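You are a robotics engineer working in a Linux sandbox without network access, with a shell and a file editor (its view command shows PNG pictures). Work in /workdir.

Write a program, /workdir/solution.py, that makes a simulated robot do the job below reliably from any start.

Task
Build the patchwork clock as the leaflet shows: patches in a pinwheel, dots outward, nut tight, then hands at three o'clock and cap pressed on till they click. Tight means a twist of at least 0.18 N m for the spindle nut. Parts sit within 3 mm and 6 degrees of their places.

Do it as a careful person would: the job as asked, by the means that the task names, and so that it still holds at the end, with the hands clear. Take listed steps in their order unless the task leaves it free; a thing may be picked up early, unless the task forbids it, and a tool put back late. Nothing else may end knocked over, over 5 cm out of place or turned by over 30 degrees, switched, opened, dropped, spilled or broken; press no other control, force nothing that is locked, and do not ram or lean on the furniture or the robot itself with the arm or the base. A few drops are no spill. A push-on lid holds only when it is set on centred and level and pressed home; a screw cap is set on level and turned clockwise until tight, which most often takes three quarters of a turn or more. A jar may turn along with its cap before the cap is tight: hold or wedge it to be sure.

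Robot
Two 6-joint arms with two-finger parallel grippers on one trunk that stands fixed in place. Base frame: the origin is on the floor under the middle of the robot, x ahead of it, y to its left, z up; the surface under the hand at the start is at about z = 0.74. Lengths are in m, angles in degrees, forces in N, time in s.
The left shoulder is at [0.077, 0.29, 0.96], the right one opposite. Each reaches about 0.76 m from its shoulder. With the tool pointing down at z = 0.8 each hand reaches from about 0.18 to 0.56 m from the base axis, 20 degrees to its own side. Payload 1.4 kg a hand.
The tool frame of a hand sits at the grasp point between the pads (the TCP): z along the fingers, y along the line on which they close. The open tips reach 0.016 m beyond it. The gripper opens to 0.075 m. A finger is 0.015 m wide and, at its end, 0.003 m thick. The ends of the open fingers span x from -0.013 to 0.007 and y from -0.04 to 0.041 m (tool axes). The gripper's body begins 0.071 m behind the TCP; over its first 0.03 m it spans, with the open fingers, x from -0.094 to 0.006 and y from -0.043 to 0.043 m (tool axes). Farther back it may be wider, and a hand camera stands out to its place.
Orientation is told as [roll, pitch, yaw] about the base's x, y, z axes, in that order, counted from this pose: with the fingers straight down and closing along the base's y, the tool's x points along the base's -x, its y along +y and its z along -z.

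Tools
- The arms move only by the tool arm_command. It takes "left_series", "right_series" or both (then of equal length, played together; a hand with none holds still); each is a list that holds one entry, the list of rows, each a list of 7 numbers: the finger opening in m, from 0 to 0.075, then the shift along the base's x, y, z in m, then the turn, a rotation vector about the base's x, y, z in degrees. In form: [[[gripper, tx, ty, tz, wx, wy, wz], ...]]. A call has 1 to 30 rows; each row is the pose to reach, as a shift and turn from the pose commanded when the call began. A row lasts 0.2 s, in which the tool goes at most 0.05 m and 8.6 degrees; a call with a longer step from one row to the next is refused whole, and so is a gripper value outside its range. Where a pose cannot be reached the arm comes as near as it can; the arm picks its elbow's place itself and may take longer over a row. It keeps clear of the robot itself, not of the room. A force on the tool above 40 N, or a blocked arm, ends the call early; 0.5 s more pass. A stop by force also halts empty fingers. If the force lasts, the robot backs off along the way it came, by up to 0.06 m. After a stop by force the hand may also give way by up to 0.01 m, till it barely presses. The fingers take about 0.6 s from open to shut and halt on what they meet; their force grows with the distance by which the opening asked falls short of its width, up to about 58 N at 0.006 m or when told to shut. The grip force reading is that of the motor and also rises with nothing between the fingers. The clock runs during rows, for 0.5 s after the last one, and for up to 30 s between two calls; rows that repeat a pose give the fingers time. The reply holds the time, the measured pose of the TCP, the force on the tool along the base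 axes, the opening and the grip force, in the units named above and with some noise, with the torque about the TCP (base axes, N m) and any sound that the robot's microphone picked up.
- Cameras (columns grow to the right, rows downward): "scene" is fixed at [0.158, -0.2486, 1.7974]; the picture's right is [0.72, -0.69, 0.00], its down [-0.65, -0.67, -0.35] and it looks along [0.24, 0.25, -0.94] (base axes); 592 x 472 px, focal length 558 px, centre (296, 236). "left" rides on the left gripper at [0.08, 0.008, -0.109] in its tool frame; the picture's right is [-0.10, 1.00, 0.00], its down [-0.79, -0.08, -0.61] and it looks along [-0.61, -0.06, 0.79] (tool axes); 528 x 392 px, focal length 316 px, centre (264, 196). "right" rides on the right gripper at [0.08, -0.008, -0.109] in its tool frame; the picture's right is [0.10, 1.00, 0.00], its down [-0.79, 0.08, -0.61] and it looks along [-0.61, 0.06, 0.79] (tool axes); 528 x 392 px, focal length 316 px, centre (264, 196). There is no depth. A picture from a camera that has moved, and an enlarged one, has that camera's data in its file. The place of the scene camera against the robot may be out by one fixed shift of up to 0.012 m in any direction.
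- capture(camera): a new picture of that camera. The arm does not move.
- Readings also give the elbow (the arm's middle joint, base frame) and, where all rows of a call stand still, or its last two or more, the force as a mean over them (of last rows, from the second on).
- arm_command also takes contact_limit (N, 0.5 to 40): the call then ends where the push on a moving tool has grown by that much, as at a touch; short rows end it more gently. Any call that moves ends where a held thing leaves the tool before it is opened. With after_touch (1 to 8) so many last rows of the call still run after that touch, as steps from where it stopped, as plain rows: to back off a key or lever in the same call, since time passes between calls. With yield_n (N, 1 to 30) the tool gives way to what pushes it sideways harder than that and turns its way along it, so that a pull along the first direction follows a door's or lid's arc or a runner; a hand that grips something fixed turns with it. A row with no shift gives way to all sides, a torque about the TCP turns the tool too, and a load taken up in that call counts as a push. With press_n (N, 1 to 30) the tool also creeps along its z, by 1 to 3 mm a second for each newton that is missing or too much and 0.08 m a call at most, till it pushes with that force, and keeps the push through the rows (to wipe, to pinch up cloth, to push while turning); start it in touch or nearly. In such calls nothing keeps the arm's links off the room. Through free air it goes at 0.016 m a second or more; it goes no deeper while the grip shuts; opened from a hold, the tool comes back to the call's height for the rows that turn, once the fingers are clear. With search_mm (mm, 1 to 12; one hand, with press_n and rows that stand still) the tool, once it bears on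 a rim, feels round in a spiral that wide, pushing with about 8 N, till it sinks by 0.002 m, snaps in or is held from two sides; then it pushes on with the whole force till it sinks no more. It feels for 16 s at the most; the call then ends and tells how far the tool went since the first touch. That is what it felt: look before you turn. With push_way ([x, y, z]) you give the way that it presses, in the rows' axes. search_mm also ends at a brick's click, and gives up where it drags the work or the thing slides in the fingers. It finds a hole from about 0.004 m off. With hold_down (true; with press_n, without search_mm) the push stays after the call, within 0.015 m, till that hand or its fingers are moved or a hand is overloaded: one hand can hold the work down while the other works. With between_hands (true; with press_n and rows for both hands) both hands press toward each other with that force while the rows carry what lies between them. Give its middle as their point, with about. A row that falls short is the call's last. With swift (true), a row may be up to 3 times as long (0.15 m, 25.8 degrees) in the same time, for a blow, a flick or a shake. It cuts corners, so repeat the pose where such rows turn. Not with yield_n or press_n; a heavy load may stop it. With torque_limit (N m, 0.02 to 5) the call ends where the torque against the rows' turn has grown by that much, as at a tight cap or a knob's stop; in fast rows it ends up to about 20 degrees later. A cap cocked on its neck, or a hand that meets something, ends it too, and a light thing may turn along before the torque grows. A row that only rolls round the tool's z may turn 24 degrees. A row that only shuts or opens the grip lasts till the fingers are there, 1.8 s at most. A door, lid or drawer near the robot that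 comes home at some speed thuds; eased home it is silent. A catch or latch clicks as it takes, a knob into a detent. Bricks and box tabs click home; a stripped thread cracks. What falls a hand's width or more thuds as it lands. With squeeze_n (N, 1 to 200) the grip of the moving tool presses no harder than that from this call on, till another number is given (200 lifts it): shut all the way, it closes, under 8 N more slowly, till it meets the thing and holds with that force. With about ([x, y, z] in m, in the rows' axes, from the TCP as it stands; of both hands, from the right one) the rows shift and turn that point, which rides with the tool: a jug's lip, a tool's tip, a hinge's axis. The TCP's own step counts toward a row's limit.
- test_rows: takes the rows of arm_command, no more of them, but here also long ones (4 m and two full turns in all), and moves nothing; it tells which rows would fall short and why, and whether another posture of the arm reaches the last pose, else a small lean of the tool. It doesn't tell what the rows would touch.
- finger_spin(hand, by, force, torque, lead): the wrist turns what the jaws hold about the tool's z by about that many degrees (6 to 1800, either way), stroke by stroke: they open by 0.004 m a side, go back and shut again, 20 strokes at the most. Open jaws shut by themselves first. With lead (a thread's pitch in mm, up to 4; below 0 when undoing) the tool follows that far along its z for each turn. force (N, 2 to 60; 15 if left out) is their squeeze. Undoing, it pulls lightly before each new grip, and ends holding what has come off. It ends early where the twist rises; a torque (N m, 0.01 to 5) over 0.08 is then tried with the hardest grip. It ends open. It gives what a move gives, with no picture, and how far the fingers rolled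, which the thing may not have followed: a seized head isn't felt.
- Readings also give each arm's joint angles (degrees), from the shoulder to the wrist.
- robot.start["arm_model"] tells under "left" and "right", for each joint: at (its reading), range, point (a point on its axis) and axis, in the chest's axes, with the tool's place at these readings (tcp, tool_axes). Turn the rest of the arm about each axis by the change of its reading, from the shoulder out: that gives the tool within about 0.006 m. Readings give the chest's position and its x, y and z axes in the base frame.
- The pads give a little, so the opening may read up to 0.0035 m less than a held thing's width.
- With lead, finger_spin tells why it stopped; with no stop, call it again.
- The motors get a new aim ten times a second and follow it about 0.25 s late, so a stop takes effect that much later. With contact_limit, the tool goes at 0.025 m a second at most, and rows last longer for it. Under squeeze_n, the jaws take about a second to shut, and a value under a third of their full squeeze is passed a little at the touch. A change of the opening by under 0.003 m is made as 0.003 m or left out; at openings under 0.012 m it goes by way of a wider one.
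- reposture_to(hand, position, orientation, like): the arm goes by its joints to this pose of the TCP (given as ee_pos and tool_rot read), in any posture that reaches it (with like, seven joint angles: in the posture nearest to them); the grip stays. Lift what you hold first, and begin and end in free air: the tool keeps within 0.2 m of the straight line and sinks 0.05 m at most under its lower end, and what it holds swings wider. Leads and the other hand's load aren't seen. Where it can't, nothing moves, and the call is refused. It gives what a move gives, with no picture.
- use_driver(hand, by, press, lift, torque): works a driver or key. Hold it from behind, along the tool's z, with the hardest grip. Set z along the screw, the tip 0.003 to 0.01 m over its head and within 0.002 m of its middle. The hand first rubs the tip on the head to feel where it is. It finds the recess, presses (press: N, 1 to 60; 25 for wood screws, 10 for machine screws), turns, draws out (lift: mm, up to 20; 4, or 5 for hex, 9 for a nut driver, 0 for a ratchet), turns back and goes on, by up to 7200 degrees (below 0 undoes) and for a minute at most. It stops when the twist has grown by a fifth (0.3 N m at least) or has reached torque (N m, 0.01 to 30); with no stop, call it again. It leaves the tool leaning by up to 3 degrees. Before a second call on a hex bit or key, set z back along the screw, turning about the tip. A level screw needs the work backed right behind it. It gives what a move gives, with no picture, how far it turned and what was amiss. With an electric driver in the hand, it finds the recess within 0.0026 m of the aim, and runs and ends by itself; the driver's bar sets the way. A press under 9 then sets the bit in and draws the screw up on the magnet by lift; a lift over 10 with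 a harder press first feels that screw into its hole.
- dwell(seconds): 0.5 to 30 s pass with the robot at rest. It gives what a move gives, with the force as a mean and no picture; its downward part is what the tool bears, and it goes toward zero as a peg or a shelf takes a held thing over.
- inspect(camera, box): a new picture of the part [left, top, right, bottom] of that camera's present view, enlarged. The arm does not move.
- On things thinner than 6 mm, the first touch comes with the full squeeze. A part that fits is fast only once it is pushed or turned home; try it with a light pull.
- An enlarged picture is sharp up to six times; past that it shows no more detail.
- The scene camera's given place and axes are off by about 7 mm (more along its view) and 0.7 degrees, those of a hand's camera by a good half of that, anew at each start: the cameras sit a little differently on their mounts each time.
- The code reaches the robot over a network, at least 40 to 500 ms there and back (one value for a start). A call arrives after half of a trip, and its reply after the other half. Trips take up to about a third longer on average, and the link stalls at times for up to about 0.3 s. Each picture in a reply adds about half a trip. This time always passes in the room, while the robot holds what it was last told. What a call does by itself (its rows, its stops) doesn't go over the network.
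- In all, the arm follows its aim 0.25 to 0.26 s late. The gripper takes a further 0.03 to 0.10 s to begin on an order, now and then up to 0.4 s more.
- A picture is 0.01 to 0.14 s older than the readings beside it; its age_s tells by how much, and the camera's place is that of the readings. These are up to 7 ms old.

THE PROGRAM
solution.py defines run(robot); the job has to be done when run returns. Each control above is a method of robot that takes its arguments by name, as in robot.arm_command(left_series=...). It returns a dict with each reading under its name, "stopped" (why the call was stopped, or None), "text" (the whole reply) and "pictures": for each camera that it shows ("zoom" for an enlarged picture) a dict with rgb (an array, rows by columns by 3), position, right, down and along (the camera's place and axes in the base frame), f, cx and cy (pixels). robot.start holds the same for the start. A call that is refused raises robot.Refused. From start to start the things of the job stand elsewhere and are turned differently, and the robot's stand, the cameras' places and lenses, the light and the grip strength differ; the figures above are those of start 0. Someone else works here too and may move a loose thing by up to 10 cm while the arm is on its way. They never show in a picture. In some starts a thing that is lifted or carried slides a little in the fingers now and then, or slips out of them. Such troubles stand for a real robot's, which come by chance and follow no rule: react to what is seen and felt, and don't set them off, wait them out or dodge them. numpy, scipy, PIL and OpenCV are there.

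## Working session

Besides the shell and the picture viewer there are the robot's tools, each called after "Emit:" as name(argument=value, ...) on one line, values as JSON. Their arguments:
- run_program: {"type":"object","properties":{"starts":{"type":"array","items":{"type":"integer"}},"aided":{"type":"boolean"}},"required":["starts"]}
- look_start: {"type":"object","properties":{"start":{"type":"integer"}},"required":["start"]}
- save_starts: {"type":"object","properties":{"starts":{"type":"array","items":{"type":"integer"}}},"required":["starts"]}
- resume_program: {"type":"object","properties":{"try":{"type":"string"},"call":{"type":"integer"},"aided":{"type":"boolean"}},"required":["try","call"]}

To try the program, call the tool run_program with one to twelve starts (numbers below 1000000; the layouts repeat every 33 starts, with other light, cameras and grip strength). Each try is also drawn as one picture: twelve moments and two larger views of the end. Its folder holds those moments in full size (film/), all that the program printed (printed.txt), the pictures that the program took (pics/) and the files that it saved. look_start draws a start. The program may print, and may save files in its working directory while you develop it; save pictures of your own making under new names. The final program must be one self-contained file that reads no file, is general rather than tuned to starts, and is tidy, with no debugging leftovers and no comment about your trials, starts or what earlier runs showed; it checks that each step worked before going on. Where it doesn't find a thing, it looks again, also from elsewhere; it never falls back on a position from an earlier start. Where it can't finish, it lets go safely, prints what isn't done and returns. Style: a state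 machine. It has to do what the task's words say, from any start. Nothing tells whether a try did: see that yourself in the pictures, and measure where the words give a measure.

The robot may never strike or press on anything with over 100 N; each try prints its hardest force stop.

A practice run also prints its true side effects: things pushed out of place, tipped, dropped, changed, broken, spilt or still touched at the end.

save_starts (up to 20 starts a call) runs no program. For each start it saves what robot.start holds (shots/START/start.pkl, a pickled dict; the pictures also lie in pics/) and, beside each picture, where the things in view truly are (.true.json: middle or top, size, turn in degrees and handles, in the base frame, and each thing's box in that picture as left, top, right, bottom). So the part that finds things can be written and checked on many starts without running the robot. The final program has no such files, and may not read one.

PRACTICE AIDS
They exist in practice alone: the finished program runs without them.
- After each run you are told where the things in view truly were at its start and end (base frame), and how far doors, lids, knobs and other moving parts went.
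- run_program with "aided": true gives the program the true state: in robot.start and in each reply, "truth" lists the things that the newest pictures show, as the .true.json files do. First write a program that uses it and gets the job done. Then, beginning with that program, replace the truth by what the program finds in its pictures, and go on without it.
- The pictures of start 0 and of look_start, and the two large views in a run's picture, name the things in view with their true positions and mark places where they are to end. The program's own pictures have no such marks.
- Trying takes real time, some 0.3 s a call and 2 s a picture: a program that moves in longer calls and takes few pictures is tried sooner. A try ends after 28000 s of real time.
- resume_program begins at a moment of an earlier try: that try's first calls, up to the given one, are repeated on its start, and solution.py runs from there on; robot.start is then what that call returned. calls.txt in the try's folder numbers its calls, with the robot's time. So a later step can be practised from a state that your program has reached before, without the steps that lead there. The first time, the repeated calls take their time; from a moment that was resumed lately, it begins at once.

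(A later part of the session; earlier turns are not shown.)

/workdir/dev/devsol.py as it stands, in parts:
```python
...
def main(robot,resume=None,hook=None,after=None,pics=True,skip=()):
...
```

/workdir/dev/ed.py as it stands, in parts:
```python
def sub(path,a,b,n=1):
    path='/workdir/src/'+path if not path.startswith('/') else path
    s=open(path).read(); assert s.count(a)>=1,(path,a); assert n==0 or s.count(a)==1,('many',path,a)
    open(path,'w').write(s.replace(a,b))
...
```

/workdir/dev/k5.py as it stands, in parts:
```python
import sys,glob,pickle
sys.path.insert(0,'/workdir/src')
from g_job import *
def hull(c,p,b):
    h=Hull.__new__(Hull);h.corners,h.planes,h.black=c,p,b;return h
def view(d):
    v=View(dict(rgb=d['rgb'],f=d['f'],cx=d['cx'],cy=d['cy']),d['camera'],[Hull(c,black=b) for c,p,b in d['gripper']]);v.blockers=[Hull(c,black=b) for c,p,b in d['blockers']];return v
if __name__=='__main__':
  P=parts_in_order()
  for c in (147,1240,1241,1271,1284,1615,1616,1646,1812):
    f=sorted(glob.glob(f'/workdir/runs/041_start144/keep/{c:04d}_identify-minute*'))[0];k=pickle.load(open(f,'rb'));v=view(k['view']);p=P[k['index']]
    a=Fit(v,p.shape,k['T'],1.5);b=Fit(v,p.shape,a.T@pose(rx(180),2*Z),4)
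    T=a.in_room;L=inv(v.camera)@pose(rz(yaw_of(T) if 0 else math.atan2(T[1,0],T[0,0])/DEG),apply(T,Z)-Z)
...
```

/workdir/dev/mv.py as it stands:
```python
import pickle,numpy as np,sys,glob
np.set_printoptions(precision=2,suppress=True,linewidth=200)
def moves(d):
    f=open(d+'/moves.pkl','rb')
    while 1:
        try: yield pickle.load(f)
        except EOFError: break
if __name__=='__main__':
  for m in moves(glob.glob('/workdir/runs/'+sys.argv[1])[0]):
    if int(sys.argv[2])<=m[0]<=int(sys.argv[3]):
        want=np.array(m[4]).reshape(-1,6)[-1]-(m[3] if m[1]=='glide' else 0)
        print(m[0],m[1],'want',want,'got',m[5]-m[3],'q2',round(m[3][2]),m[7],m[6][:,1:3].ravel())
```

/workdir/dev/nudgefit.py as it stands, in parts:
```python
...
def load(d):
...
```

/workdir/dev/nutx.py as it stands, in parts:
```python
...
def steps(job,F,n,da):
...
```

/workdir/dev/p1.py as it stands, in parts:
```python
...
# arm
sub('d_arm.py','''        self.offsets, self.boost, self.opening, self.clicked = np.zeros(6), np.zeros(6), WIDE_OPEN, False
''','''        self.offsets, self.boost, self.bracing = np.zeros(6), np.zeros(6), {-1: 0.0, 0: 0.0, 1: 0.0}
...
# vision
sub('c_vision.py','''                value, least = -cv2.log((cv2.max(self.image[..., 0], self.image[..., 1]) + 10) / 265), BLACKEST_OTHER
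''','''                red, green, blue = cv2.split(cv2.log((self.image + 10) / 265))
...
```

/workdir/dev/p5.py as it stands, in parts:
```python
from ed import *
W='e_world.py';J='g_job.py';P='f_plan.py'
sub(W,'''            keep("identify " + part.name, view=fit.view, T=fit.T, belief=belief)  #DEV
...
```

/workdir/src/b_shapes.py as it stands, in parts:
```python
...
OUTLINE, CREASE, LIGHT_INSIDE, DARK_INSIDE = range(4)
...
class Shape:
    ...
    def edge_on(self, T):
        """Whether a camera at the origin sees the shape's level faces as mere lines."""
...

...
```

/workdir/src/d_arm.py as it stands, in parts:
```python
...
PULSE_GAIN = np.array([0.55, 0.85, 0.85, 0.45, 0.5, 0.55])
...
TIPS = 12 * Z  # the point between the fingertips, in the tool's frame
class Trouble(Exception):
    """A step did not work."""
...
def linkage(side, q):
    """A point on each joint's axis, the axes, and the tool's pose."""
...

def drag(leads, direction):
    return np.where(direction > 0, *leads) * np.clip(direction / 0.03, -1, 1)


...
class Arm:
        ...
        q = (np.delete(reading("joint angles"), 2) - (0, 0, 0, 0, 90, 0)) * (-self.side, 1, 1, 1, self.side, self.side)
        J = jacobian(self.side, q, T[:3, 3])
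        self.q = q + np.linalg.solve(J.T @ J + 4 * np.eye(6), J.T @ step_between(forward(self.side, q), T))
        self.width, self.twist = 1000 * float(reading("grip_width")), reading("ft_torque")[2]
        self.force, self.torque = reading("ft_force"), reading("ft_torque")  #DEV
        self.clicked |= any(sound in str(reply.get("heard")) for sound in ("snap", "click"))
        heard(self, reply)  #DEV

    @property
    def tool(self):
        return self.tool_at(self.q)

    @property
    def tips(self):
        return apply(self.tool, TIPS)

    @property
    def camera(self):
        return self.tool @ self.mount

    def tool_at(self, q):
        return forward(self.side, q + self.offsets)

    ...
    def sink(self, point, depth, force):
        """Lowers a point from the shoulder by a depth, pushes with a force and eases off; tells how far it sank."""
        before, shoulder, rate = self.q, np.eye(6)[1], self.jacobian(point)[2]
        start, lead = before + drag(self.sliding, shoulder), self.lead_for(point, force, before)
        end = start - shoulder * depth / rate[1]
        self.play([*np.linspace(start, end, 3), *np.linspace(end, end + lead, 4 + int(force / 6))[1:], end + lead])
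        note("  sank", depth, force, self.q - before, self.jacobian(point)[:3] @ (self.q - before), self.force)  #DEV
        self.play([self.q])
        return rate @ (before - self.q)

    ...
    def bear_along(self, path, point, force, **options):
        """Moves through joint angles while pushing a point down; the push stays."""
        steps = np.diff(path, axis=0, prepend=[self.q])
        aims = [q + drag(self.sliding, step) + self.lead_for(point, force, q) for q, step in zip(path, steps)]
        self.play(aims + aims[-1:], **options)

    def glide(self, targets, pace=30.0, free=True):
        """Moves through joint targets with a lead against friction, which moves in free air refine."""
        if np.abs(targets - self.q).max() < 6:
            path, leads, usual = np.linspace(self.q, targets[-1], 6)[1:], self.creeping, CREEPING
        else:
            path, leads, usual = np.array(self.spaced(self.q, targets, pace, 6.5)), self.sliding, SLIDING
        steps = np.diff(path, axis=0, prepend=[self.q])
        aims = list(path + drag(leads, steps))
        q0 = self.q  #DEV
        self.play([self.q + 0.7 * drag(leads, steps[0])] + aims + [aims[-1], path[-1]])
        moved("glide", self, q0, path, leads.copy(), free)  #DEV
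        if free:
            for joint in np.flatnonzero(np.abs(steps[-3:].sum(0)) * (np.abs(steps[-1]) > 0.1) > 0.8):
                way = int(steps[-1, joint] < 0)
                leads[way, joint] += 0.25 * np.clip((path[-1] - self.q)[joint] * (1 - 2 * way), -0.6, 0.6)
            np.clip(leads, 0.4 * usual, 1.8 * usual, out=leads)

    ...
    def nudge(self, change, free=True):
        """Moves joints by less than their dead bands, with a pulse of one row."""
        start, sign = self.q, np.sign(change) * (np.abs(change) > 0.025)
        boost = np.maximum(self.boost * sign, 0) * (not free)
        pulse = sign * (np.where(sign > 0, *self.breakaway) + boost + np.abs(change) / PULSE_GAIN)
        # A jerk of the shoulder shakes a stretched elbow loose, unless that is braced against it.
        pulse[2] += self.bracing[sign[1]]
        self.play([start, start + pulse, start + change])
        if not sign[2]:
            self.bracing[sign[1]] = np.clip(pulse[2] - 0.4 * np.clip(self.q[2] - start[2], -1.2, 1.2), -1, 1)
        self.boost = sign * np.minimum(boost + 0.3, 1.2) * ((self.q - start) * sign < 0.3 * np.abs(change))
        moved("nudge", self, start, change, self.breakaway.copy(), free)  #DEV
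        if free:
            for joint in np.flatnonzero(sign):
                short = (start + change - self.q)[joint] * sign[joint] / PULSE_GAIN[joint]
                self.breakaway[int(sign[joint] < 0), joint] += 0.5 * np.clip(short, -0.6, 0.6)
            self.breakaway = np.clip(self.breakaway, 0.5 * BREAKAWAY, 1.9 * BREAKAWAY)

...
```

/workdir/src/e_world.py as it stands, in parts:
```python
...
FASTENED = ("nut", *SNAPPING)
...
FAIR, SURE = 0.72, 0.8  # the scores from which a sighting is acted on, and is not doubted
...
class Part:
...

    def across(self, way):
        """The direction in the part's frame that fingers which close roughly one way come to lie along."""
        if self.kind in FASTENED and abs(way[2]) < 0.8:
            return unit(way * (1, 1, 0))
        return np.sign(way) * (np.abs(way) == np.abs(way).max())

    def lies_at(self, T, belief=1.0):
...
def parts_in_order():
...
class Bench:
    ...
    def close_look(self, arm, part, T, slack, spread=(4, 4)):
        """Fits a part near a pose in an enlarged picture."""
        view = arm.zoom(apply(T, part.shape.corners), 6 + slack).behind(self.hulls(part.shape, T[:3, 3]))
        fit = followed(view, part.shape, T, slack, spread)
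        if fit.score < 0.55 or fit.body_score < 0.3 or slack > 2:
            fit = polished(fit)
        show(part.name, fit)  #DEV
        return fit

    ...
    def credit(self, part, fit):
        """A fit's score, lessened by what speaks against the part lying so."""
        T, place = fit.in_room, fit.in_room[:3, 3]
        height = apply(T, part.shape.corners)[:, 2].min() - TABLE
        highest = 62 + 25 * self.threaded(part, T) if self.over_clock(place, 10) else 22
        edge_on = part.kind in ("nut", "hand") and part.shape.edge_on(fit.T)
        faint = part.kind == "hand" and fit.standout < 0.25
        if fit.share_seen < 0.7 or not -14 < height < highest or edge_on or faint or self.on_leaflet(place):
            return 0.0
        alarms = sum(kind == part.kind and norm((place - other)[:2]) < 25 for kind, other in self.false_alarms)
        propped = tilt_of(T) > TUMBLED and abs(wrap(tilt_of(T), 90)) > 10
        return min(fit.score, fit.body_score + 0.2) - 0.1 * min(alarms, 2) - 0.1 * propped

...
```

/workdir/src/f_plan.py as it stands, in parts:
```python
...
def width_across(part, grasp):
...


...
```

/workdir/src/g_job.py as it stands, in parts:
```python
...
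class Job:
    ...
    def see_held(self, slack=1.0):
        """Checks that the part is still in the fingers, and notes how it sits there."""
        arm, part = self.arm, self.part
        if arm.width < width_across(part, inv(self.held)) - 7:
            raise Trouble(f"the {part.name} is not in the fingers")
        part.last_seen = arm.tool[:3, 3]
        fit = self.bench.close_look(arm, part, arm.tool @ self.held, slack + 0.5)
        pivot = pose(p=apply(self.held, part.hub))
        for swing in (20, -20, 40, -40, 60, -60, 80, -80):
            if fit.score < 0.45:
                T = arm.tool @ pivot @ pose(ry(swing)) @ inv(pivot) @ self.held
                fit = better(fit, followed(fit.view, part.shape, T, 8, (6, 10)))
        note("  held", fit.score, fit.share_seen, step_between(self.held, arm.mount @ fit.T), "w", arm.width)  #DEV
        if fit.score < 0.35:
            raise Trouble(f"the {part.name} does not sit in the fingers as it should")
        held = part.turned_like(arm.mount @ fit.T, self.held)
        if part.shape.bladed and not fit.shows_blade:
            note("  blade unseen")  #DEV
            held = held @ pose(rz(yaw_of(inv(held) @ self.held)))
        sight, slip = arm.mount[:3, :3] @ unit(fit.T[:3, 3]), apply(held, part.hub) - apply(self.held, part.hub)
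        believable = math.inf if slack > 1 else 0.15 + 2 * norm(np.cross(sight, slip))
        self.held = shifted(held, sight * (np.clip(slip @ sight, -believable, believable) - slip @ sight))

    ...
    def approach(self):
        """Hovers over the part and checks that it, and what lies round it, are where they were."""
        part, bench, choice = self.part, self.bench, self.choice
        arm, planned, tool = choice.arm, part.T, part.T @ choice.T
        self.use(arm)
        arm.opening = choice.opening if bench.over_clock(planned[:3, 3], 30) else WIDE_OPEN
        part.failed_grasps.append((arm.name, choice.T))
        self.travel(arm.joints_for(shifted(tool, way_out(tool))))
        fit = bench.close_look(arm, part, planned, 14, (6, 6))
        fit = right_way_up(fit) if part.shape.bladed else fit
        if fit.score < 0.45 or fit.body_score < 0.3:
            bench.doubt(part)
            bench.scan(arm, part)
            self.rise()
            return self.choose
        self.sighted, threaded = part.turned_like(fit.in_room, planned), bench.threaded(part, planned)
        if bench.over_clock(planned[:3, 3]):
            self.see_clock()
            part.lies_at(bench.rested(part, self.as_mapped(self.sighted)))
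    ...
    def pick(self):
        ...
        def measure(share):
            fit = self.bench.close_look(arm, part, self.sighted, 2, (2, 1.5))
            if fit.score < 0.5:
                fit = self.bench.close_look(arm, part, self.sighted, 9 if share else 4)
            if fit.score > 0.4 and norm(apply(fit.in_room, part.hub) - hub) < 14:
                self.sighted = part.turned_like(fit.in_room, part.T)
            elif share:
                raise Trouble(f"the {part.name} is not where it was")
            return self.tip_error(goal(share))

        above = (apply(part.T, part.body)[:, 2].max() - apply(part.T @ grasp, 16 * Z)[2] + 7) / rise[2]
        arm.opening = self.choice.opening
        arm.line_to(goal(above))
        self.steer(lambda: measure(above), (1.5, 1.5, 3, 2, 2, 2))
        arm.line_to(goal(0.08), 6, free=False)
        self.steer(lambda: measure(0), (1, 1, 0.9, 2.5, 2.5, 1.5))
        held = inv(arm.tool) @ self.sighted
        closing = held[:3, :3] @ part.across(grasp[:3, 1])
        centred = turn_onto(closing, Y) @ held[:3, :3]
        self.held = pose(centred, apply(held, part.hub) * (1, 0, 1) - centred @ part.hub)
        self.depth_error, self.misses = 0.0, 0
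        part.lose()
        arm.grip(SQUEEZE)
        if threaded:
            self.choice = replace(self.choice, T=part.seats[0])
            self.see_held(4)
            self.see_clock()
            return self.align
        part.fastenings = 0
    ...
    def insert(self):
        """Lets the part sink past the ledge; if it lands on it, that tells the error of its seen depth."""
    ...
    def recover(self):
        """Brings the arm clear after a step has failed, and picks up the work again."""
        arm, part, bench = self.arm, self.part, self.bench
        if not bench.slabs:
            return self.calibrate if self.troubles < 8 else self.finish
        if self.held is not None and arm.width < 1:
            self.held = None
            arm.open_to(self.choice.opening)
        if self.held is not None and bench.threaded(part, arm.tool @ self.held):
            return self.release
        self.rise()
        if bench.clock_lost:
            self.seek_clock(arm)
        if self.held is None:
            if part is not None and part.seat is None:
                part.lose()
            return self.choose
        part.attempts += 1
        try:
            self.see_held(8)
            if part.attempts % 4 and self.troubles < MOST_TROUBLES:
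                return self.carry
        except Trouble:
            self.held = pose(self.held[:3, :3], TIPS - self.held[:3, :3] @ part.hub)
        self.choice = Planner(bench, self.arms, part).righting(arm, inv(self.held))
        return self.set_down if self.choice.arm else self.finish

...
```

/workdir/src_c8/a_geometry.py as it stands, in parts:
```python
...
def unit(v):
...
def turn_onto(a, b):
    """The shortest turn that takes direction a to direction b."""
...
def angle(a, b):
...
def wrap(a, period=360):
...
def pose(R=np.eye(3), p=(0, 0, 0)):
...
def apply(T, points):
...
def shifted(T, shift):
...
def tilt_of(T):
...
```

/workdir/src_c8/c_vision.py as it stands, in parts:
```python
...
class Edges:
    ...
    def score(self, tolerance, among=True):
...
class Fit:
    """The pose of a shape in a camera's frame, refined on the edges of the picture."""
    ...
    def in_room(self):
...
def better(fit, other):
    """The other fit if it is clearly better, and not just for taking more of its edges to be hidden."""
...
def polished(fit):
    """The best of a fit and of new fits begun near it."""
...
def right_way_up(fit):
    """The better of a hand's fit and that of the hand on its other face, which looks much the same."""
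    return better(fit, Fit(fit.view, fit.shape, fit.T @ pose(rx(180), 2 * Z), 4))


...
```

```bash
cd /workdir/dev && ls ../shots | tr '\n' ' '; cat > k6.py <<'E'
from k5 import *
import json,os
from multiprocessing import Pool
P=parts_in_order()
def truth(s):
    o={}
    for f in glob.glob(f'/workdir/shots/{s%33}/pics/*.true.json'):
        j=json.load(open(f));j=j['things'] if isinstance(j,dict) else j
        for t in j: o[t['name']]=t
    return o
def one(f):
    s=int(f.split('start')[1].split('/')[0]);k=pickle.load(open(f,'rb'));v=view(k['view']);p=P[k['index']];t=truth(s).get(p.name)
    a=Fit(v,p.shape,k['T'],1.5);b=right_way_up(a)
    out=[]
    for x in (a,b):
        T=x.in_room;m=apply(T,p.shape.middle)
        d=norm((m-np.array(t['centre'])*1000)[:2]) if t else 999;y=abs(wrap(math.atan2(T[1,0],T[0,0])/DEG-t['yaw']-(90 if 'minute' in p.name else 0))) if t else 999
        h=apply(T,p.shape.corners)[:,2].min()-TABLE
        out.append((x.score,x.body_score,x.edges.score(1.5*x.noise,~x.on_body&(x.edges.kind==OUTLINE)),x.standout,x.share_seen,tilt_of(T),d,y,h,p.shape.edge_on(x.T),m[0]))
    return f,out
if __name__=='__main__':
    F=sorted(glob.glob('/workdir/runs/041_*/keep/*identify-*hand-False.pkl'))
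    R=Pool(2).map(one,F);pickle.dump(R,open('k6.pkl','wb'))
    A=np.array([r[1][1] for r in R]);ok=(A[:,4]>.7)&(A[:,8]>-14)&(A[:,8]<22)&(A[:,9]==0)&(A[:,10]<640);tr=(A[:,6]<20)&(A[:,7]<10)
    print(len(A),ok.sum(),(ok&tr).sum())
    for nm,m in(('true',ok&tr),('false',ok&~tr)):
        print(nm,[np.percentile(A[m,i],[0,5,25,50,75,95,100]).round(2) for i in range(4)])
    for r,a,o,t in zip(R,A,ok,tr):
        if o and (not t and (a[2]>.6 or min(a[0],a[1]+.2)>.47) or t and (a[3]<.25 or min(a[0],a[1]+.2)<.6 or a[5]>60)): print(t,r[0][14:],a)
E
python3 k6.py | cut -c1-330
```

```text
0 1 10 11 12 13 14 15 16 17 18 19 2 20 21 22 23 24 25 26 27 28 29 3 30 31 32 4 5 6 7 8 9 950 215 29
true [array([0.7 , 0.72, 0.77, 0.88, 0.9 , 0.92, 0.92]), array([0.27, 0.41, 0.5 , 0.81, 0.83, 0.89, 0.91]), array([0.69, 0.82, 0.91, 0.95, 0.97, 0.97, 0.97]), array([-0.52, -0.45,  0.08,  0.62,  1.06,  1.22,  1.37])]
false [array([0.21, 0.3 , 0.35, 0.39, 0.44, 0.53, 0.92]), array([-0.  ,  0.09,  0.14,  0.19,  0.26,  0.4 ,  0.85]), array([0.  , 0.31, 0.45, 0.5 , 0.58, 0.74, 0.96]), array([-0.65, -0.41,  0.08,  0.3 ,  0.5 ,  0.86,  1.4 ])]
False 041_start141/keep/0086_identify-minute-hand-False.pkl [  0.47   0.1    0.76   0.23   0.86  57.25 600.12  32.72   9.89   0.   452.97]
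False 041_start141/keep/0139_identify-minute-hand-False.pkl [  0.4    0.09   0.6    0.34   0.87 145.28 245.18  23.75  -0.7    0.   448.64]
False 041_start143/keep/0103_identify-minute-hand-False.pkl [  0.62   0.15   0.74  -0.18   0.73  26.8  266.73  71.12  19.93   0.   414.16]
False 041_start143/keep/1176_identify-minute-hand-False.pkl [  0.49   0.24   0.68   0.26   0.89  82.26 230.41 146.34  21.04   0.   369.52]
False 041_start144/keep/0136_identify-minute-hand-False.pkl [  0.46   0.12   0.66   0.19   1.    86.66 387.33  42.1   -8.76   0.   509.25]
True 041_start144/keep/0147_identify-minute-hand-False.pkl [  0.77   0.5    0.97  -0.17   1.     3.7    5.76   0.87  -1.     0.   334.66]
False 041_start144/keep/1173_identify-minute-hand-False.pkl [  0.45   0.24   0.61   0.8    0.84  40.06 194.07 107.74  16.93   0.   381.1 ]
True 041_start144/keep/1240_identify-minute-hand-False.pkl [  0.7    0.27   0.94  -0.13   1.   164.86   6.82   2.43  -1.32   0.   333.21]
True 041_start144/keep/1271_identify-minute-hand-False.pkl [  0.81   0.5    0.97  -0.41   0.98   2.72   6.06   0.27  -1.18   0.   335.3 ]
True 041_start144/keep/1284_identify-minute-hand-False.pkl [  0.73   0.4    0.91  -0.52   1.     4.49  10.1    0.46  -0.47   0.   329.91]
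False 041_start144/keep/1299_identify-minute-hand-False.pkl [  0.53   0.29   0.67   0.51   0.84  99.06  26.47 138.99   3.03   0.   344.88]
False 041_start144/keep/1300_identify-minute-hand-False.pkl [  0.52   0.27   0.67   0.5    0.84  99.25  27.18 139.35   6.19   0.   343.79]
False 041_start144/keep/1376_identify-minute-hand-False.pkl [  0.44   0.15   0.62  -0.03   0.91  26.29 389.55 134.46  14.72   0.   360.4 ]
False 041_start144/keep/1435_identify-minute-hand-False.pkl [  0.51   0.17   0.68   0.79   0.95  62.85 114.74 143.26   7.09   0.   355.46]
False 041_start144/keep/1470_identify-minute-hand-False.pkl [  0.51   0.18   0.74   0.18   1.    24.9  402.01  42.07   0.5    0.   571.27]
False 041_start144/keep/1540_identify-minute-hand-False.pkl [  0.49   0.22   0.71   0.1    0.81  27.28 151.98  31.48 -11.46   0.   365.58]
True 041_start144/keep/1615_identify-minute-hand-False.pkl [  0.74   0.44   0.94  -0.15   1.     2.41   6.54   1.42  -0.61   0.   333.49]
True 041_start144/keep/1616_identify-minute-hand-False.pkl [  0.75   0.47   0.94  -0.15   1.     2.71   6.53   1.35  -0.77   0.   333.5 ]
True 041_start144/keep/1646_identify-minute-hand-False.pkl [  0.73   0.42   0.91  -0.47   1.     4.21  10.02   0.74  -0.94   0.   330.05]
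False 041_start144/keep/1669_identify-minute-hand-False.pkl [  0.55   0.31   0.71   0.48   0.84  97.73  26.44 142.73   4.1    0.   346.3 ]
False 041_start144/keep/1670_identify-minute-hand-False.pkl [  0.53   0.3    0.67   0.49   0.84  98.14  25.35 141.34   0.05   0.   347.24]
False 041_start144/keep/1671_identify-minute-hand-False.pkl [  0.49   0.19   0.68   0.5    0.84 101.11  34.72 133.43   6.13   0.   341.96]
False 041_start144/keep/1697_identify-minute-hand-False.pkl [  0.52   0.22   0.71   0.57   0.85 101.97 155.58  20.26  13.23   0.   340.14]
False 041_start144/keep/1796_identify-minute-hand-False.pkl [  0.41   0.18   0.61   0.3    0.82  84.28 347.37  23.54  19.94   0.   321.78]
True 041_start144/keep/1812_identify-minute-hand-False.pkl [  0.72   0.48   0.86   0.08   1.     4.65   6.2    1.24  -7.15   0.   334.22]
False 041_start145/keep/0106_identify-minute-hand-False.pkl [  0.45   0.24   0.61   0.08   0.87  87.12 618.82  10.87  -4.59   0.   517.89]
False 041_start145/keep/0126_identify-minute-hand-False.pkl [  0.92   0.85   0.95   1.08   0.9   12.32  20.82   1.99   4.89   0.   420.43]
False 041_start146/keep/0085_identify-minute-hand-False.pkl [  0.46   0.14   0.7    0.2    0.92 154.29 283.63  32.73   9.09   0.   529.  ]
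False 041_start147/keep/0118_identify-minute-hand-False.pkl [  0.54   0.19   0.77   0.42   0.87  16.51 245.33  72.09   3.96   0.   598.59]
False 041_start52/keep/0129_identify-minute-hand-False.pkl [  0.47   0.21   0.73   0.35   0.77  16.29 468.96 104.29  14.27   0.   547.06]
False 041_start61/keep/0080_identify-minute-hand-False.pkl [  0.49   0.3    0.58  -0.13   0.76  94.03 637.97  98.7   -2.55   0.   452.61]
False 041_start61/keep/0101_identify-minute-hand-False.pkl [  0.49   0.21   0.67  -0.5    0.82  77.9  320.41  25.9   19.66   0.   402.48]
False 041_start61/keep/1206_identify-minute-hand-False.pkl [  0.47   0.08   0.8   -0.06   0.83  96.54 184.93   3.69   8.88   0.   411.36]
False 041_start61/keep/1260_identify-minute-hand-False.pkl [  0.41   0.08   0.61   0.18   1.   172.64 281.93  80.95  18.98   0.   496.64]
False 041_start69/keep/0089_identify-minute-hand-False.pkl [  0.49   0.22   0.65  -0.58   0.84  51.52 311.19 110.65  11.33   0.   399.2 ]
False 041_start69/keep/0097_identify-minute-hand-False.pkl [  0.59   0.23   0.7   -0.08   0.8   10.74 184.3  174.03   0.69   0.   387.93]
False 041_start69/keep/0137_identify-minute-hand-False.pkl [  0.45   0.11   0.61   0.25   0.73 153.99 203.32 155.23  20.43   0.   453.9 ]
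False 041_start69/keep/0147_identify-hour-hand-False.pkl [  0.43   0.21   0.66   0.7    1.    88.62 163.56 146.76  -1.53   0.   348.3 ]
False 041_start69/keep/0152_identify-hour-hand-False.pkl [  0.41   0.21   0.68  -0.07   0.87  47.91 264.83  49.68  20.88   0.   389.95]
False 041_start69/keep/0152_identify-minute-hand-False.pkl [  0.45   0.15   0.62   0.18   0.97   9.2  383.47 163.83   3.54   0.   383.35]
False 041_start69/keep/0161_identify-minute-hand-False.pkl [  0.44   0.2    0.63   0.08   0.89 103.65 226.15  18.72  20.63   0.   488.45]
False 041_start69/keep/0164_identify-hour-hand-False.pkl [  0.34   0.17   0.69   0.01   0.76  32.1  176.79  74.32  15.66   0.   526.02]
False 041_start69/keep/1186_identify-minute-hand-False.pkl [  0.44   0.08   0.72   0.02   0.82  38.79 194.74 130.42  10.71   0.   397.8 ]
False 041_start69/keep/1217_identify-minute-hand-False.pkl [  0.58   0.73   0.42   0.78   0.85  89.6    7.74  89.74   0.91   0.   347.54]
False 041_start69/keep/1258_identify-minute-hand-False.pkl [  0.9    0.85   0.96   0.78   1.     1.16 240.51  29.56   2.07   0.   260.04]
False 041_start89/keep/0082_identify-minute-hand-False.pkl [  0.45   0.14   0.63  -0.46   1.    65.72 461.6   79.96  -2.3    0.   388.95]
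False 041_start89/keep/0162_identify-minute-hand-False.pkl [  0.47   0.09   0.77  -0.19   0.83  88.1  186.9  165.21  21.67   0.   519.84]
False 041_start89/keep/1015_identify-minute-hand-False.pkl [  0.38   0.11   0.62   0.29   0.8   39.47 164.23 169.08  16.49   0.   366.62]
False 041_start89/keep/1017_identify-minute-hand-False.pkl [  0.8    0.76   0.84   0.43   0.86  90.47  17.69  86.89  -9.39   0.   352.63]
False 041_start89/keep/1044_identify-minute-hand-False.pkl [  0.92   0.84   0.96   0.61   0.96   1.56 112.06 129.37  -1.26   0.   265.82]
```

```bash
cd /workdir/dev && cat > glidefit.py <<'E'
from mv import *
sys.path.insert(0,'/workdir/src')
from g_job import *
R=[];N=[]
for k,d in enumerate(sorted(glob.glob('/workdir/runs/'+sys.argv[1]+'*'))):
    for c,kind,name,q0,what,q1,par,free,F,Tq in moves(d):
        side=1 if name=='left' else -1
        pts,_,T=linkage(side,q1);r=norm((pts[3]-pts[1])[:2]);rt=norm((T[:3,3]-pts[1])[:2])
        if kind=='glide' and free:
            path=np.array(what);st=np.diff(path,axis=0,prepend=[q0]);creep=np.abs(path-q0).max()<6
            for j in range(6):
                if abs(st[-3:,j].sum())>0.5 and abs(st[-1,j])>0.1:
                    s=np.sign(st[-1,j]);e=(q1-path[-1])[j]*s
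                    R.append((k*2+(side<0),j,s,creep,par[int(s<0),j]-e,e,r,rt))
        if kind=='nudge' and free:
            for j in range(6):
                if abs(what[j])>0.025:
                    s=np.sign(what[j]);e=(q1-q0-what)[j]*s
                    R.append((k*2+(side<0),j,s,2,par[int(s<0),j]-e/PULSE_GAIN[j],e,r,rt))
R=np.array(R)
for j in range(4):
 for cr in (0,1,2):
  for s in (1,-1):
    D=R[(R[:,1]==j)&(R[:,2]==s)&(R[:,3]==cr)].copy()
    if len(D)<20: continue
    m=D[:,4].mean();E=D.copy()
    for a in set(D[:,0]): k=D[:,0]==a;E[k,4:]-=E[k,4:].mean(0)
    sl=np.polyfit(E[:,6],E[:,4],1)[0];se=np.polyfit(D[:,6],D[:,5],1)[0]
    print(j,['slide','creep','nudge'][cr],s,len(D),f'friction {m:.2f} slope/100mm {sl*100:.2f} rel {sl*100/m:.2f} corr {np.corrcoef(E[:,6],E[:,4])[0,1]:.2f} tool corr {np.corrcoef(E[:,7],E[:,4])[0,1]:.2f} err {D[:,5].mean():.2f}±{D[:,5].std():.2f} errslope {se*100:.2f} reach {D[:,6].mean():.0f}')
E
python3 glidefit.py 041; cat ../runs/041_*/trace.txt | awk '/PART/{k=$3" "$4} /  held/{split($0,a," "); s[k]=s[k]" "$3} END{for(k in s) print k":"s[k]}' | python3 -c "
import sys,numpy as np
for l in sys.stdin:
    k,v=l.split(':');print(k,np.percentile([float(x) for x in v.split()],[0,2,10,50]).round(2))" | sort | head -30
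```

```text
0 slide 1 318 friction 0.49 slope/100mm -0.05 rel -0.11 corr -0.30 tool corr -0.29 err 0.01±0.17 errslope 0.06 reach 335
0 slide -1 317 friction 0.48 slope/100mm -0.05 rel -0.11 corr -0.29 tool corr -0.27 err 0.01±0.18 errslope 0.06 reach 348
0 creep 1 25 friction 0.61 slope/100mm 0.01 rel 0.01 corr 0.05 tool corr -0.20 err -0.02±0.08 errslope 0.02 reach 390
0 creep -1 22 friction 0.57 slope/100mm -0.00 rel -0.00 corr -0.02 tool corr 0.43 err 0.02±0.09 errslope -0.01 reach 345
0 nudge 1 71 friction 0.84 slope/100mm -0.01 rel -0.02 corr -0.04 tool corr 0.07 err 0.01±0.08 errslope 0.02 reach 443
0 nudge -1 42 friction 0.76 slope/100mm 0.03 rel 0.04 corr 0.13 tool corr 0.23 err 0.06±0.11 errslope -0.03 reach 429
1 slide 1 763 friction 1.48 slope/100mm -0.05 rel -0.03 corr -0.03 tool corr 0.02 err -0.00±0.89 errslope 0.05 reach 413
1 slide -1 506 friction 1.56 slope/100mm 0.29 rel 0.18 corr 0.51 tool corr 0.52 err 0.13±0.54 errslope -0.29 reach 326
1 creep 1 254 friction 1.61 slope/100mm 0.29 rel 0.18 corr 0.67 tool corr 0.69 err 0.06±0.29 errslope -0.27 reach 408
1 creep -1 44 friction 2.55 slope/100mm 0.80 rel 0.31 corr 0.65 tool corr 0.73 err -0.05±0.39 errslope -0.57 reach 448
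1 nudge 1 610 friction 2.71 slope/100mm 0.35 rel 0.13 corr 0.49 tool corr 0.52 err -0.01±0.28 errslope -0.20 reach 444
1 nudge -1 279 friction 3.42 slope/100mm 0.44 rel 0.13 corr 0.64 tool corr 0.60 err -0.01±0.30 errslope -0.26 reach 435
2 slide 1 929 friction 0.85 slope/100mm -0.08 rel -0.10 corr -0.17 tool corr -0.16 err 0.01±0.46 errslope 0.06 reach 368
2 slide -1 423 friction 1.39 slope/100mm 0.02 rel 0.01 corr 0.02 tool corr -0.03 err -0.03±0.56 errslope -0.03 reach 420
2 creep 1 171 friction 0.84 slope/100mm -0.06 rel -0.07 corr -0.11 tool corr -0.05 err -0.00±0.33 errslope 0.05 reach 430
2 creep -1 106 friction 1.37 slope/100mm 0.15 rel 0.11 corr 0.21 tool corr 0.14 err -0.16±0.36 errslope -0.18 reach 433
3 slide 1 450 friction 1.79 slope/100mm 0.23 rel 0.13 corr 0.46 tool corr 0.42 err -0.08±0.50 errslope -0.25 reach 390
3 slide -1 841 friction 1.89 slope/100mm -0.11 rel -0.06 corr -0.13 tool corr -0.05 err -0.09±0.74 errslope 0.17 reach 385
3 creep 1 39 friction 1.56 slope/100mm 0.14 rel 0.09 corr 0.10 tool corr -0.11 err -0.30±0.36 errslope -0.04 reach 444
3 creep -1 335 friction 1.47 slope/100mm -0.09 rel -0.06 corr -0.20 tool corr -0.17 err -0.03±0.29 errslope 0.10 reach 420
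3 nudge 1 554 friction 1.65 slope/100mm -0.17 rel -0.10 corr -0.14 tool corr -0.04 err -0.01±0.24 errslope 0.04 reach 447
3 nudge -1 953 friction 1.73 slope/100mm -0.15 rel -0.08 corr -0.17 tool corr -0.19 err -0.01±0.22 errslope 0.05 reach 434
blue patch [0.77 0.78 0.82 0.9 ]
cap 1 [0.68 0.71 0.77 0.89]
cap 2 [0.74 0.74 0.75 0.9 ]
centre square [0.59 0.68 0.72 0.81]
hour hand [0.55 0.57 0.74 0.82]
minute hand [0.48 0.53 0.6  0.89]
nut 1 [0.63 0.68 0.72 0.81]
nut 2 [0.7  0.71 0.75 0.8 ]
nut 3 [0.73 0.74 0.77 0.8 ]
red patch [0.81 0.82 0.86 0.91]
strip 1 [0.52 0.6  0.72 0.85]
strip 2 [0.68 0.7  0.74 0.83]
strip 3 [0.67 0.68 0.74 0.84]
strip 4 [0.63 0.67 0.77 0.85]
teal patch [0.51 0.76 0.81 0.87]
yellow patch [0.76 0.78 0.81 0.89]
```

```bash
cd /workdir && rm -rf src_c9 && cp -r src src_c9 && cd dev && cat ed.py && python3 - <<'E'
from ed import *
sub('d_arm.py','''def drag(leads, direction):
    return np.where(direction > 0, *leads) * np.clip(direction / 0.03, -1, 1)
''','''def drag(leads, q, direction):
    """The leads that move the joints some way at some angles; the shoulder's friction grows with the arm's reach."""
    points = linkage(1, q)[0]
    load = (1, 0.27 + norm((points[3] - points[1])[:2]) / 590, 1, 1, 1, 1)
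    return np.where(direction > 0, *leads) * np.clip(direction / 0.03, -1, 1) * load
''')
sub('d_arm.py','drag(self.sliding, shoulder)','drag(self.sliding, before, shoulder)')
sub('d_arm.py','drag(self.sliding, step)','drag(self.sliding, q, step)')
sub('d_arm.py','aims = list(path + drag(leads, steps))','aims = [q + drag(leads, q, step) for q, step in zip(path, steps)]')
sub('d_arm.py','drag(leads, steps[0])','drag(leads, self.q, steps[0])')
sub('d_arm.py','pulse = sign * (np.where(sign > 0, *self.breakaway) + boost + np.abs(change) / PULSE_GAIN)','pulse = drag(self.breakaway, start, sign) + sign * (boost + np.abs(change) / PULSE_GAIN)')
# hands
sub('c_vision.py','''    @property
    def standout(self):''','''    @property
    def outlines_blade(self):
        """Whether the blade's whole outline is found, point and all."""
        return self.edges.score(1.5 * self.noise, ~self.on_body & (self.edges.kind == OUTLINE)) > 0.85

    @property
    def standout(self):''')
sub('e_world.py','faint = part.kind == "hand" and fit.standout < 0.25','faint = part.kind == "hand" and fit.standout < 0.25 and not fit.outlines_blade')
sub('e_world.py','''                    fit = polished(fit)
                    found''','''                    fit = polished(right_way_up(fit))
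                    found''')
sub('c_vision.py','''    """The better of a hand's fit and that of the hand on its other face, which looks much the same."""
    return better(fit, Fit(fit.view, fit.shape, fit.T @ pose(rx(180), 2 * Z), 4))
''','''    """The best of a hand's fit and those of the hand on its other face and lying flat, which look much the same."""
    if fit.shape.bladed:
        T = fit.in_room
        flat = inv(fit.view.camera) @ pose(rz(math.atan2(T[1, 0], T[0, 0]) / DEG), apply(T, Z) - Z)
        for start, spread in ((fit.T @ pose(rx(180), 2 * Z), 30), (flat, 3)):
            fit = better(fit, Fit(fit.view, fit.shape, start, 4, (30, spread)))
    return fit
''')
sub('g_job.py','''        fit = bench.close_look(arm, part, planned, 14, (6, 6))
        fit = right_way_up(fit) if part.shape.bladed else fit
''','''        fit = right_way_up(bench.close_look(arm, part, planned, 14, (6, 6)))
''')
# held
sub('g_job.py','''        pivot = pose(p=apply(self.held, part.hub))
        for swing in (20, -20, 40, -40, 60, -60, 80, -80):
            if fit.score < 0.45:
''','''        pivot = pose(p=apply(self.held, part.hub))
        enough = 0.7 if angle(self.held[:3, 2], (arm.mount @ fit.T)[:3, 2]) > 6 else 0.45
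        for swing in (20, -20, 40, -40, 60, -60, 80, -80):
            if fit.score < enough:
''')
sub('g_job.py','''        if arm.width < width_across(part, inv(self.held)) - 7:
            raise Trouble(f"the {part.name} is not in the fingers")
        part.last_seen = tool[:3, 3]
''','''        if arm.empty:
            raise Trouble(f"the {part.name} is not in the fingers")
        part.last_seen = tool[:3, 3]
''')
sub('g_job.py','if self.held is not None and arm.width < 1:','if self.held is not None and arm.empty:')
sub('d_arm.py','''    def tool_at(self, q):''','''    @property
    def empty(self):
        return self.width < 1

    def tool_at(self, q):''')
sub('g_job.py','''        held = inv(arm.tool) @ self.sighted
        closing = held[:3, :3] @ part.across(grasp[:3, 1])
        centred = turn_onto(closing, Y) @ held[:3, :3]
        self.held = pose(centred, apply(held, part.hub) * (1, 0, 1) - centred @ part.hub)
''','''        self.held = part.clamped(inv(arm.tool) @ self.sighted, grasp[:3, 1])
''')
sub('e_world.py','''    def across(self, way):
        """The direction in the part's frame that fingers which close roughly one way come to lie along."""
        if self.kind in FASTENED and abs(way[2]) < 0.8:
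            return unit(way * (1, 1, 0))
        return np.sign(way) * (np.abs(way) == np.abs(way).max())
''','''    def clamped(self, T, way):
        """What becomes of a pose in the tool's frame when the fingers shut, roughly some way in the part's frame."""
        by_rim = self.kind in FASTENED and abs(way[2]) < 0.8
        across = unit(way * (1, 1, 0)) if by_rim else np.sign(way) * (np.abs(way) == np.abs(way).max())
        R = turn_onto(T[:3, :3] @ across, Y) @ T[:3, :3]
        return pose(R, apply(T, self.hub) * (1, 0, 1) - R @ self.hub)
''')
sub('g_job.py','''            self.held = pose(self.held[:3, :3], TIPS - self.held[:3, :3] @ part.hub)
''','''            self.held = part.clamped(shifted(self.held, TIPS - apply(self.held, part.hub)), self.held[1, :3])
''')
sub('g_job.py','''            if fit.score > 0.4 and norm(apply(fit.in_room, part.hub) - hub) < 14:
''','''            if fit.score > FAIR and angle(fit.in_room[:3, 2], R[:, 2]) > 25:
                raise Trouble(f"the {part.name} has tipped over")
            if fit.score > 0.4 and norm(apply(fit.in_room, part.hub) - hub) < 14:
''')
E
grep -n "\.across(" ../src/*.py; cat stub_hands.py; ls ../runs/041_start142/ck | awk -F_ '$1>590' | head -5;  ls ../runs/041_start145/ck | awk -F_ '$1>480' | head -12; ls ../runs/041_start144/ck | awk -F_ '$1>1160' | head -5
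```

```text
def sub(path,a,b,n=1):
    path='/workdir/src/'+path if not path.startswith('/') else path
    s=open(path).read(); assert s.count(a)>=1,(path,a); assert n==0 or s.count(a)==1,('many',path,a)
    open(path,'w').write(s.replace(a,b))
def between(path,a,b,new):
    path='/workdir/src/'+path if not path.startswith('/') else path
    s=open(path).read(); i=s.index(a); j=s.index(b,i+1) if b else len(s)
    open(path,'w').write(s[:i]+new+s[j:])
import sys; sys.path.insert(0,'/workdir/dev')
from devsol import *
import time
T0=time.time()
def hook(job,state):
    if job.troubles>=8 or time.time()-T0>2500: raise StopIteration
def run(robot):
    main(robot,hook=hook,skip=('square','strip','patch','nut','cap'))
0598_bring.pkl
0598_carry.pkl
0602_recover.pkl
0603_set_down.pkl
0605_recover.pkl
0483_carry.pkl
0483_set_down.pkl
0489_approach.pkl
0489_choose.pkl
0489_plan.pkl
0489_verify.pkl
0493_pick.pkl
0517_recover.pkl
0518_set_down.pkl
0521_recover.pkl
0522_set_down.pkl
0524_recover.pkl
1163_choose.pkl
1163_find.pkl
1379_verify.pkl
1394_approach.pkl
1394_plan.pkl
```

```bash
cd /workdir && cat > solution.py <<'E'
import sys; sys.path.insert(0,'/workdir/dev')
from devsol import *
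import time
CK={576.1:'041_start142/ck/0598_bring.pkl',664.6:'041_start145/ck/0517_recover.pkl',1698.1:'041_start144/ck/1163_choose.pkl'}
S={}
def hook(job,state):
    if state.__name__!='choose' or 'p' in S: S.setdefault('p',job.part)
    if job.troubles>=10 or 'p' in S and S['p'].seat is not None: raise StopIteration
def run(robot):
    t=min(CK,key=lambda t:abs(t-robot.start['time_s']))
    main(robot,resume='/workdir/runs/'+CK[t],hook=hook)
E
```

```text
(no output)
```

Emit:
resume_program(try="041_start142", call=598, aided=true)

```text
start 142: the program ran to its end; ended at 761 s after 141 calls; force stops 0; side effects: none; picture: runs/042_start142/film.png
truly, at the start (base frame, m): clock board middle [0.455, -0.002, 0.782], turned -85.0 degrees; clock patch middle [0.387, 0.178, 0.758], turned -153.0 degrees; clock patch middle [0.402, 0.328, 0.756], turned 136.0 degrees; clock patch middle [0.54, 0.166, 0.758], turned 83.0 degrees; clock patch middle [0.509, 0.308, 0.758], turned 104.0 degrees; hour strip middle [0.55, -0.146, 0.753], turned -90.0 degrees; hour strip middle [0.55, -0.202, 0.753], turned -90.0 degrees; hour strip middle [0.475, -0.126, 0.753], turned 109.0 degrees; hour strip middle [0.507, -0.252, 0.753], turned -57.0 degrees; centre square middle [0.481, -0.185, 0.755], turned -87.0 degrees; spindle nut middle [0.449, -0.239, 0.75], turned -83.0 degrees; hour hand middle [0.384, -0.151, 0.757], turned 42.0 degrees; minute hand middle [0.299, -0.269, 0.744], turned 79.0 degrees; spindle cap middle [0.451, -0.279, 0.752], turned -9.0 degrees; clock parts board middle [0.48, -0.23, 0.746], turned -90.0 degrees; patch board middle [0.454, 0.221, 0.743], turned -83.0 degrees
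truly, at the end (base frame, m): clock board middle [0.454, -0.003, 0.782], turned -86.0 degrees; clock patch middle [0.48, 0.04, 0.776], turned -85.0 degrees; clock patch middle [0.486, -0.041, 0.776], turned -175.0 degrees; clock patch middle [0.54, 0.166, 0.758], turned 83.0 degrees; clock patch middle [0.509, 0.308, 0.758], turned 104.0 degrees; hour strip middle [0.439, 0.036, 0.771], turned 4.0 degrees; hour strip middle [0.482, -0.001, 0.771], turned -86.0 degrees; hour strip middle [0.402, -0.007, 0.771], turned 94.0 degrees; hour strip middle [0.445, -0.044, 0.771], turned -175.0 degrees; centre square middle [0.442, -0.004, 0.779], turned -86.0 degrees; spindle nut middle [0.449, -0.239, 0.75], turned -83.0 degrees; hour hand middle [0.384, -0.151, 0.757], turned 42.0 degrees; minute hand middle [0.299, -0.269, 0.744], turned 79.0 degrees; spindle cap middle [0.451, -0.279, 0.752], turned -9.0 degrees; clock parts board middle [0.48, -0.23, 0.746], turned -90.0 degrees; patch board middle [0.454, 0.221, 0.743], turned -83.0 degrees
While in state 'bring': the left arm was stopped: stopped in row 10 (left hand): the held thing left the tool; the commanded pose is now the measured one
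```

Emit:
resume_program(try="041_start145", call=517, aided=true)

```text
start 145: the program ran to its end; ended at 1097 s after 246 calls; force stops 0; side effects: none; picture: runs/043_start145/film.png
truly, at the start (base frame, m): clock board middle [0.441, 0.057, 0.782], turned -88.0 degrees; clock patch middle [0.416, 0.195, 0.758], turned 171.0 degrees; clock patch middle [0.384, 0.371, 0.757], turned 23.0 degrees; clock patch middle [0.538, 0.247, 0.758], turned 175.0 degrees; clock patch middle [0.577, 0.358, 0.755], turned 94.0 degrees; hour strip middle [0.548, -0.102, 0.753], turned -86.0 degrees; hour strip middle [0.545, -0.165, 0.753], turned -61.0 degrees; hour strip middle [0.556, -0.214, 0.753], turned -86.0 degrees; hour strip middle [0.56, -0.27, 0.753], turned -86.0 degrees; centre square middle [0.47, -0.093, 0.755], turned 126.0 degrees; spindle nut middle [0.48, -0.182, 0.75], turned 46.0 degrees; hour hand middle [0.358, -0.111, 0.75], turned -121.0 degrees; minute hand middle [0.401, -0.231, 0.758], turned 103.0 degrees; spindle cap middle [0.492, -0.28, 0.752], turned -119.0 degrees; patch board middle [0.465, 0.265, 0.743], turned -90.0 degrees; clock parts board middle [0.484, -0.191, 0.746], turned -86.0 degrees
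truly, at the end (base frame, m): clock board middle [0.439, 0.056, 0.782], turned -88.0 degrees; clock patch middle [0.416, 0.195, 0.758], turned 171.0 degrees; clock patch middle [0.384, 0.371, 0.757], turned 23.0 degrees; clock patch middle [0.538, 0.247, 0.758], turned 175.0 degrees; clock patch middle [0.577, 0.358, 0.755], turned 94.0 degrees; hour strip middle [0.468, 0.057, 0.771], turned -88.0 degrees; hour strip middle [0.426, 0.096, 0.771], turned 2.0 degrees; hour strip middle [0.387, 0.054, 0.771], turned 92.0 degrees; hour strip middle [0.272, 0.077, 0.747], turned 178.0 degrees; centre square middle [0.428, 0.055, 0.779], turned 94.0 degrees; spindle nut middle [0.48, -0.182, 0.75], turned 46.0 degrees; hour hand middle [0.358, -0.111, 0.75], turned -121.0 degrees; minute hand middle [0.401, -0.231, 0.758], turned 103.0 degrees; spindle cap middle [0.492, -0.28, 0.752], turned -119.0 degrees; patch board middle [0.465, 0.265, 0.743], turned -90.0 degrees; clock parts board middle [0.484, -0.191, 0.746], turned -86.0 degrees
While in state 'pick': the strip 4 is not in the fingers
While in state 'pick': the strip 4 is not in the fingers
Not done: strip 4, red patch, teal patch, yellow patch, blue patch, nut, hour hand, minute hand, cap.
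```

Emit:
resume_program(try="041_start144", call=1163, aided=true)

```text
start 144: the program ran to its end; ended at 1938 s after 129 calls; force stops 0; side effects: none; picture: runs/044_start144/film.png
truly, at the start (base frame, m): clock board middle [0.45, 0.05, 0.782], turned -91.0 degrees; clock patch middle [0.413, 0.246, 0.758], turned -19.0 degrees; clock patch middle [0.282, 0.303, 0.752], turned -89.0 degrees; clock patch middle [0.548, 0.205, 0.758], turned 117.0 degrees; clock patch middle [0.518, 0.325, 0.758], turned 93.0 degrees; hour strip middle [0.532, -0.146, 0.753], turned 38.0 degrees; hour strip middle [0.584, -0.266, 0.753], turned -178.0 degrees; hour strip middle [0.55, -0.208, 0.753], turned -90.0 degrees; hour strip middle [0.526, -0.267, 0.753], turned 131.0 degrees; centre square middle [0.437, -0.078, 0.755], turned -98.0 degrees; spindle nut middle [0.473, -0.161, 0.75], turned 15.0 degrees; hour hand middle [0.385, -0.114, 0.757], turned -90.0 degrees; minute hand middle [0.34, -0.239, 0.745], turned 148.0 degrees; spindle cap middle [0.454, -0.231, 0.752], turned -70.0 degrees; patch board middle [0.456, 0.262, 0.743], turned -95.0 degrees; clock parts board middle [0.48, -0.18, 0.746], turned -90.0 degrees
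truly, at the end (base frame, m): clock board middle [0.449, 0.048, 0.782], turned -91.0 degrees; clock patch middle [0.478, 0.088, 0.776], turned -91.0 degrees; clock patch middle [0.476, 0.007, 0.776], turned 179.0 degrees; clock patch middle [0.395, 0.008, 0.776], turned 89.0 degrees; clock patch middle [0.397, 0.089, 0.776], turned -1.0 degrees; hour strip middle [0.396, 0.049, 0.771], turned 89.0 degrees; hour strip middle [0.437, 0.088, 0.771], turned -1.0 degrees; hour strip middle [0.477, 0.047, 0.771], turned -91.0 degrees; hour strip middle [0.436, 0.008, 0.771], turned 180.0 degrees; centre square middle [0.437, 0.048, 0.779], turned -91.0 degrees; spindle nut middle [0.437, 0.048, 0.792], turned 101.0 degrees; hour hand middle [0.436, 0.03, 0.803], turned -91.0 degrees; minute hand middle [0.467, 0.048, 0.813], turned -91.0 degrees; spindle cap middle [0.454, -0.231, 0.752], turned -70.0 degrees; patch board middle [0.456, 0.262, 0.743], turned -95.0 degrees; clock parts board middle [0.48, -0.18, 0.746], turned -90.0 degrees
```

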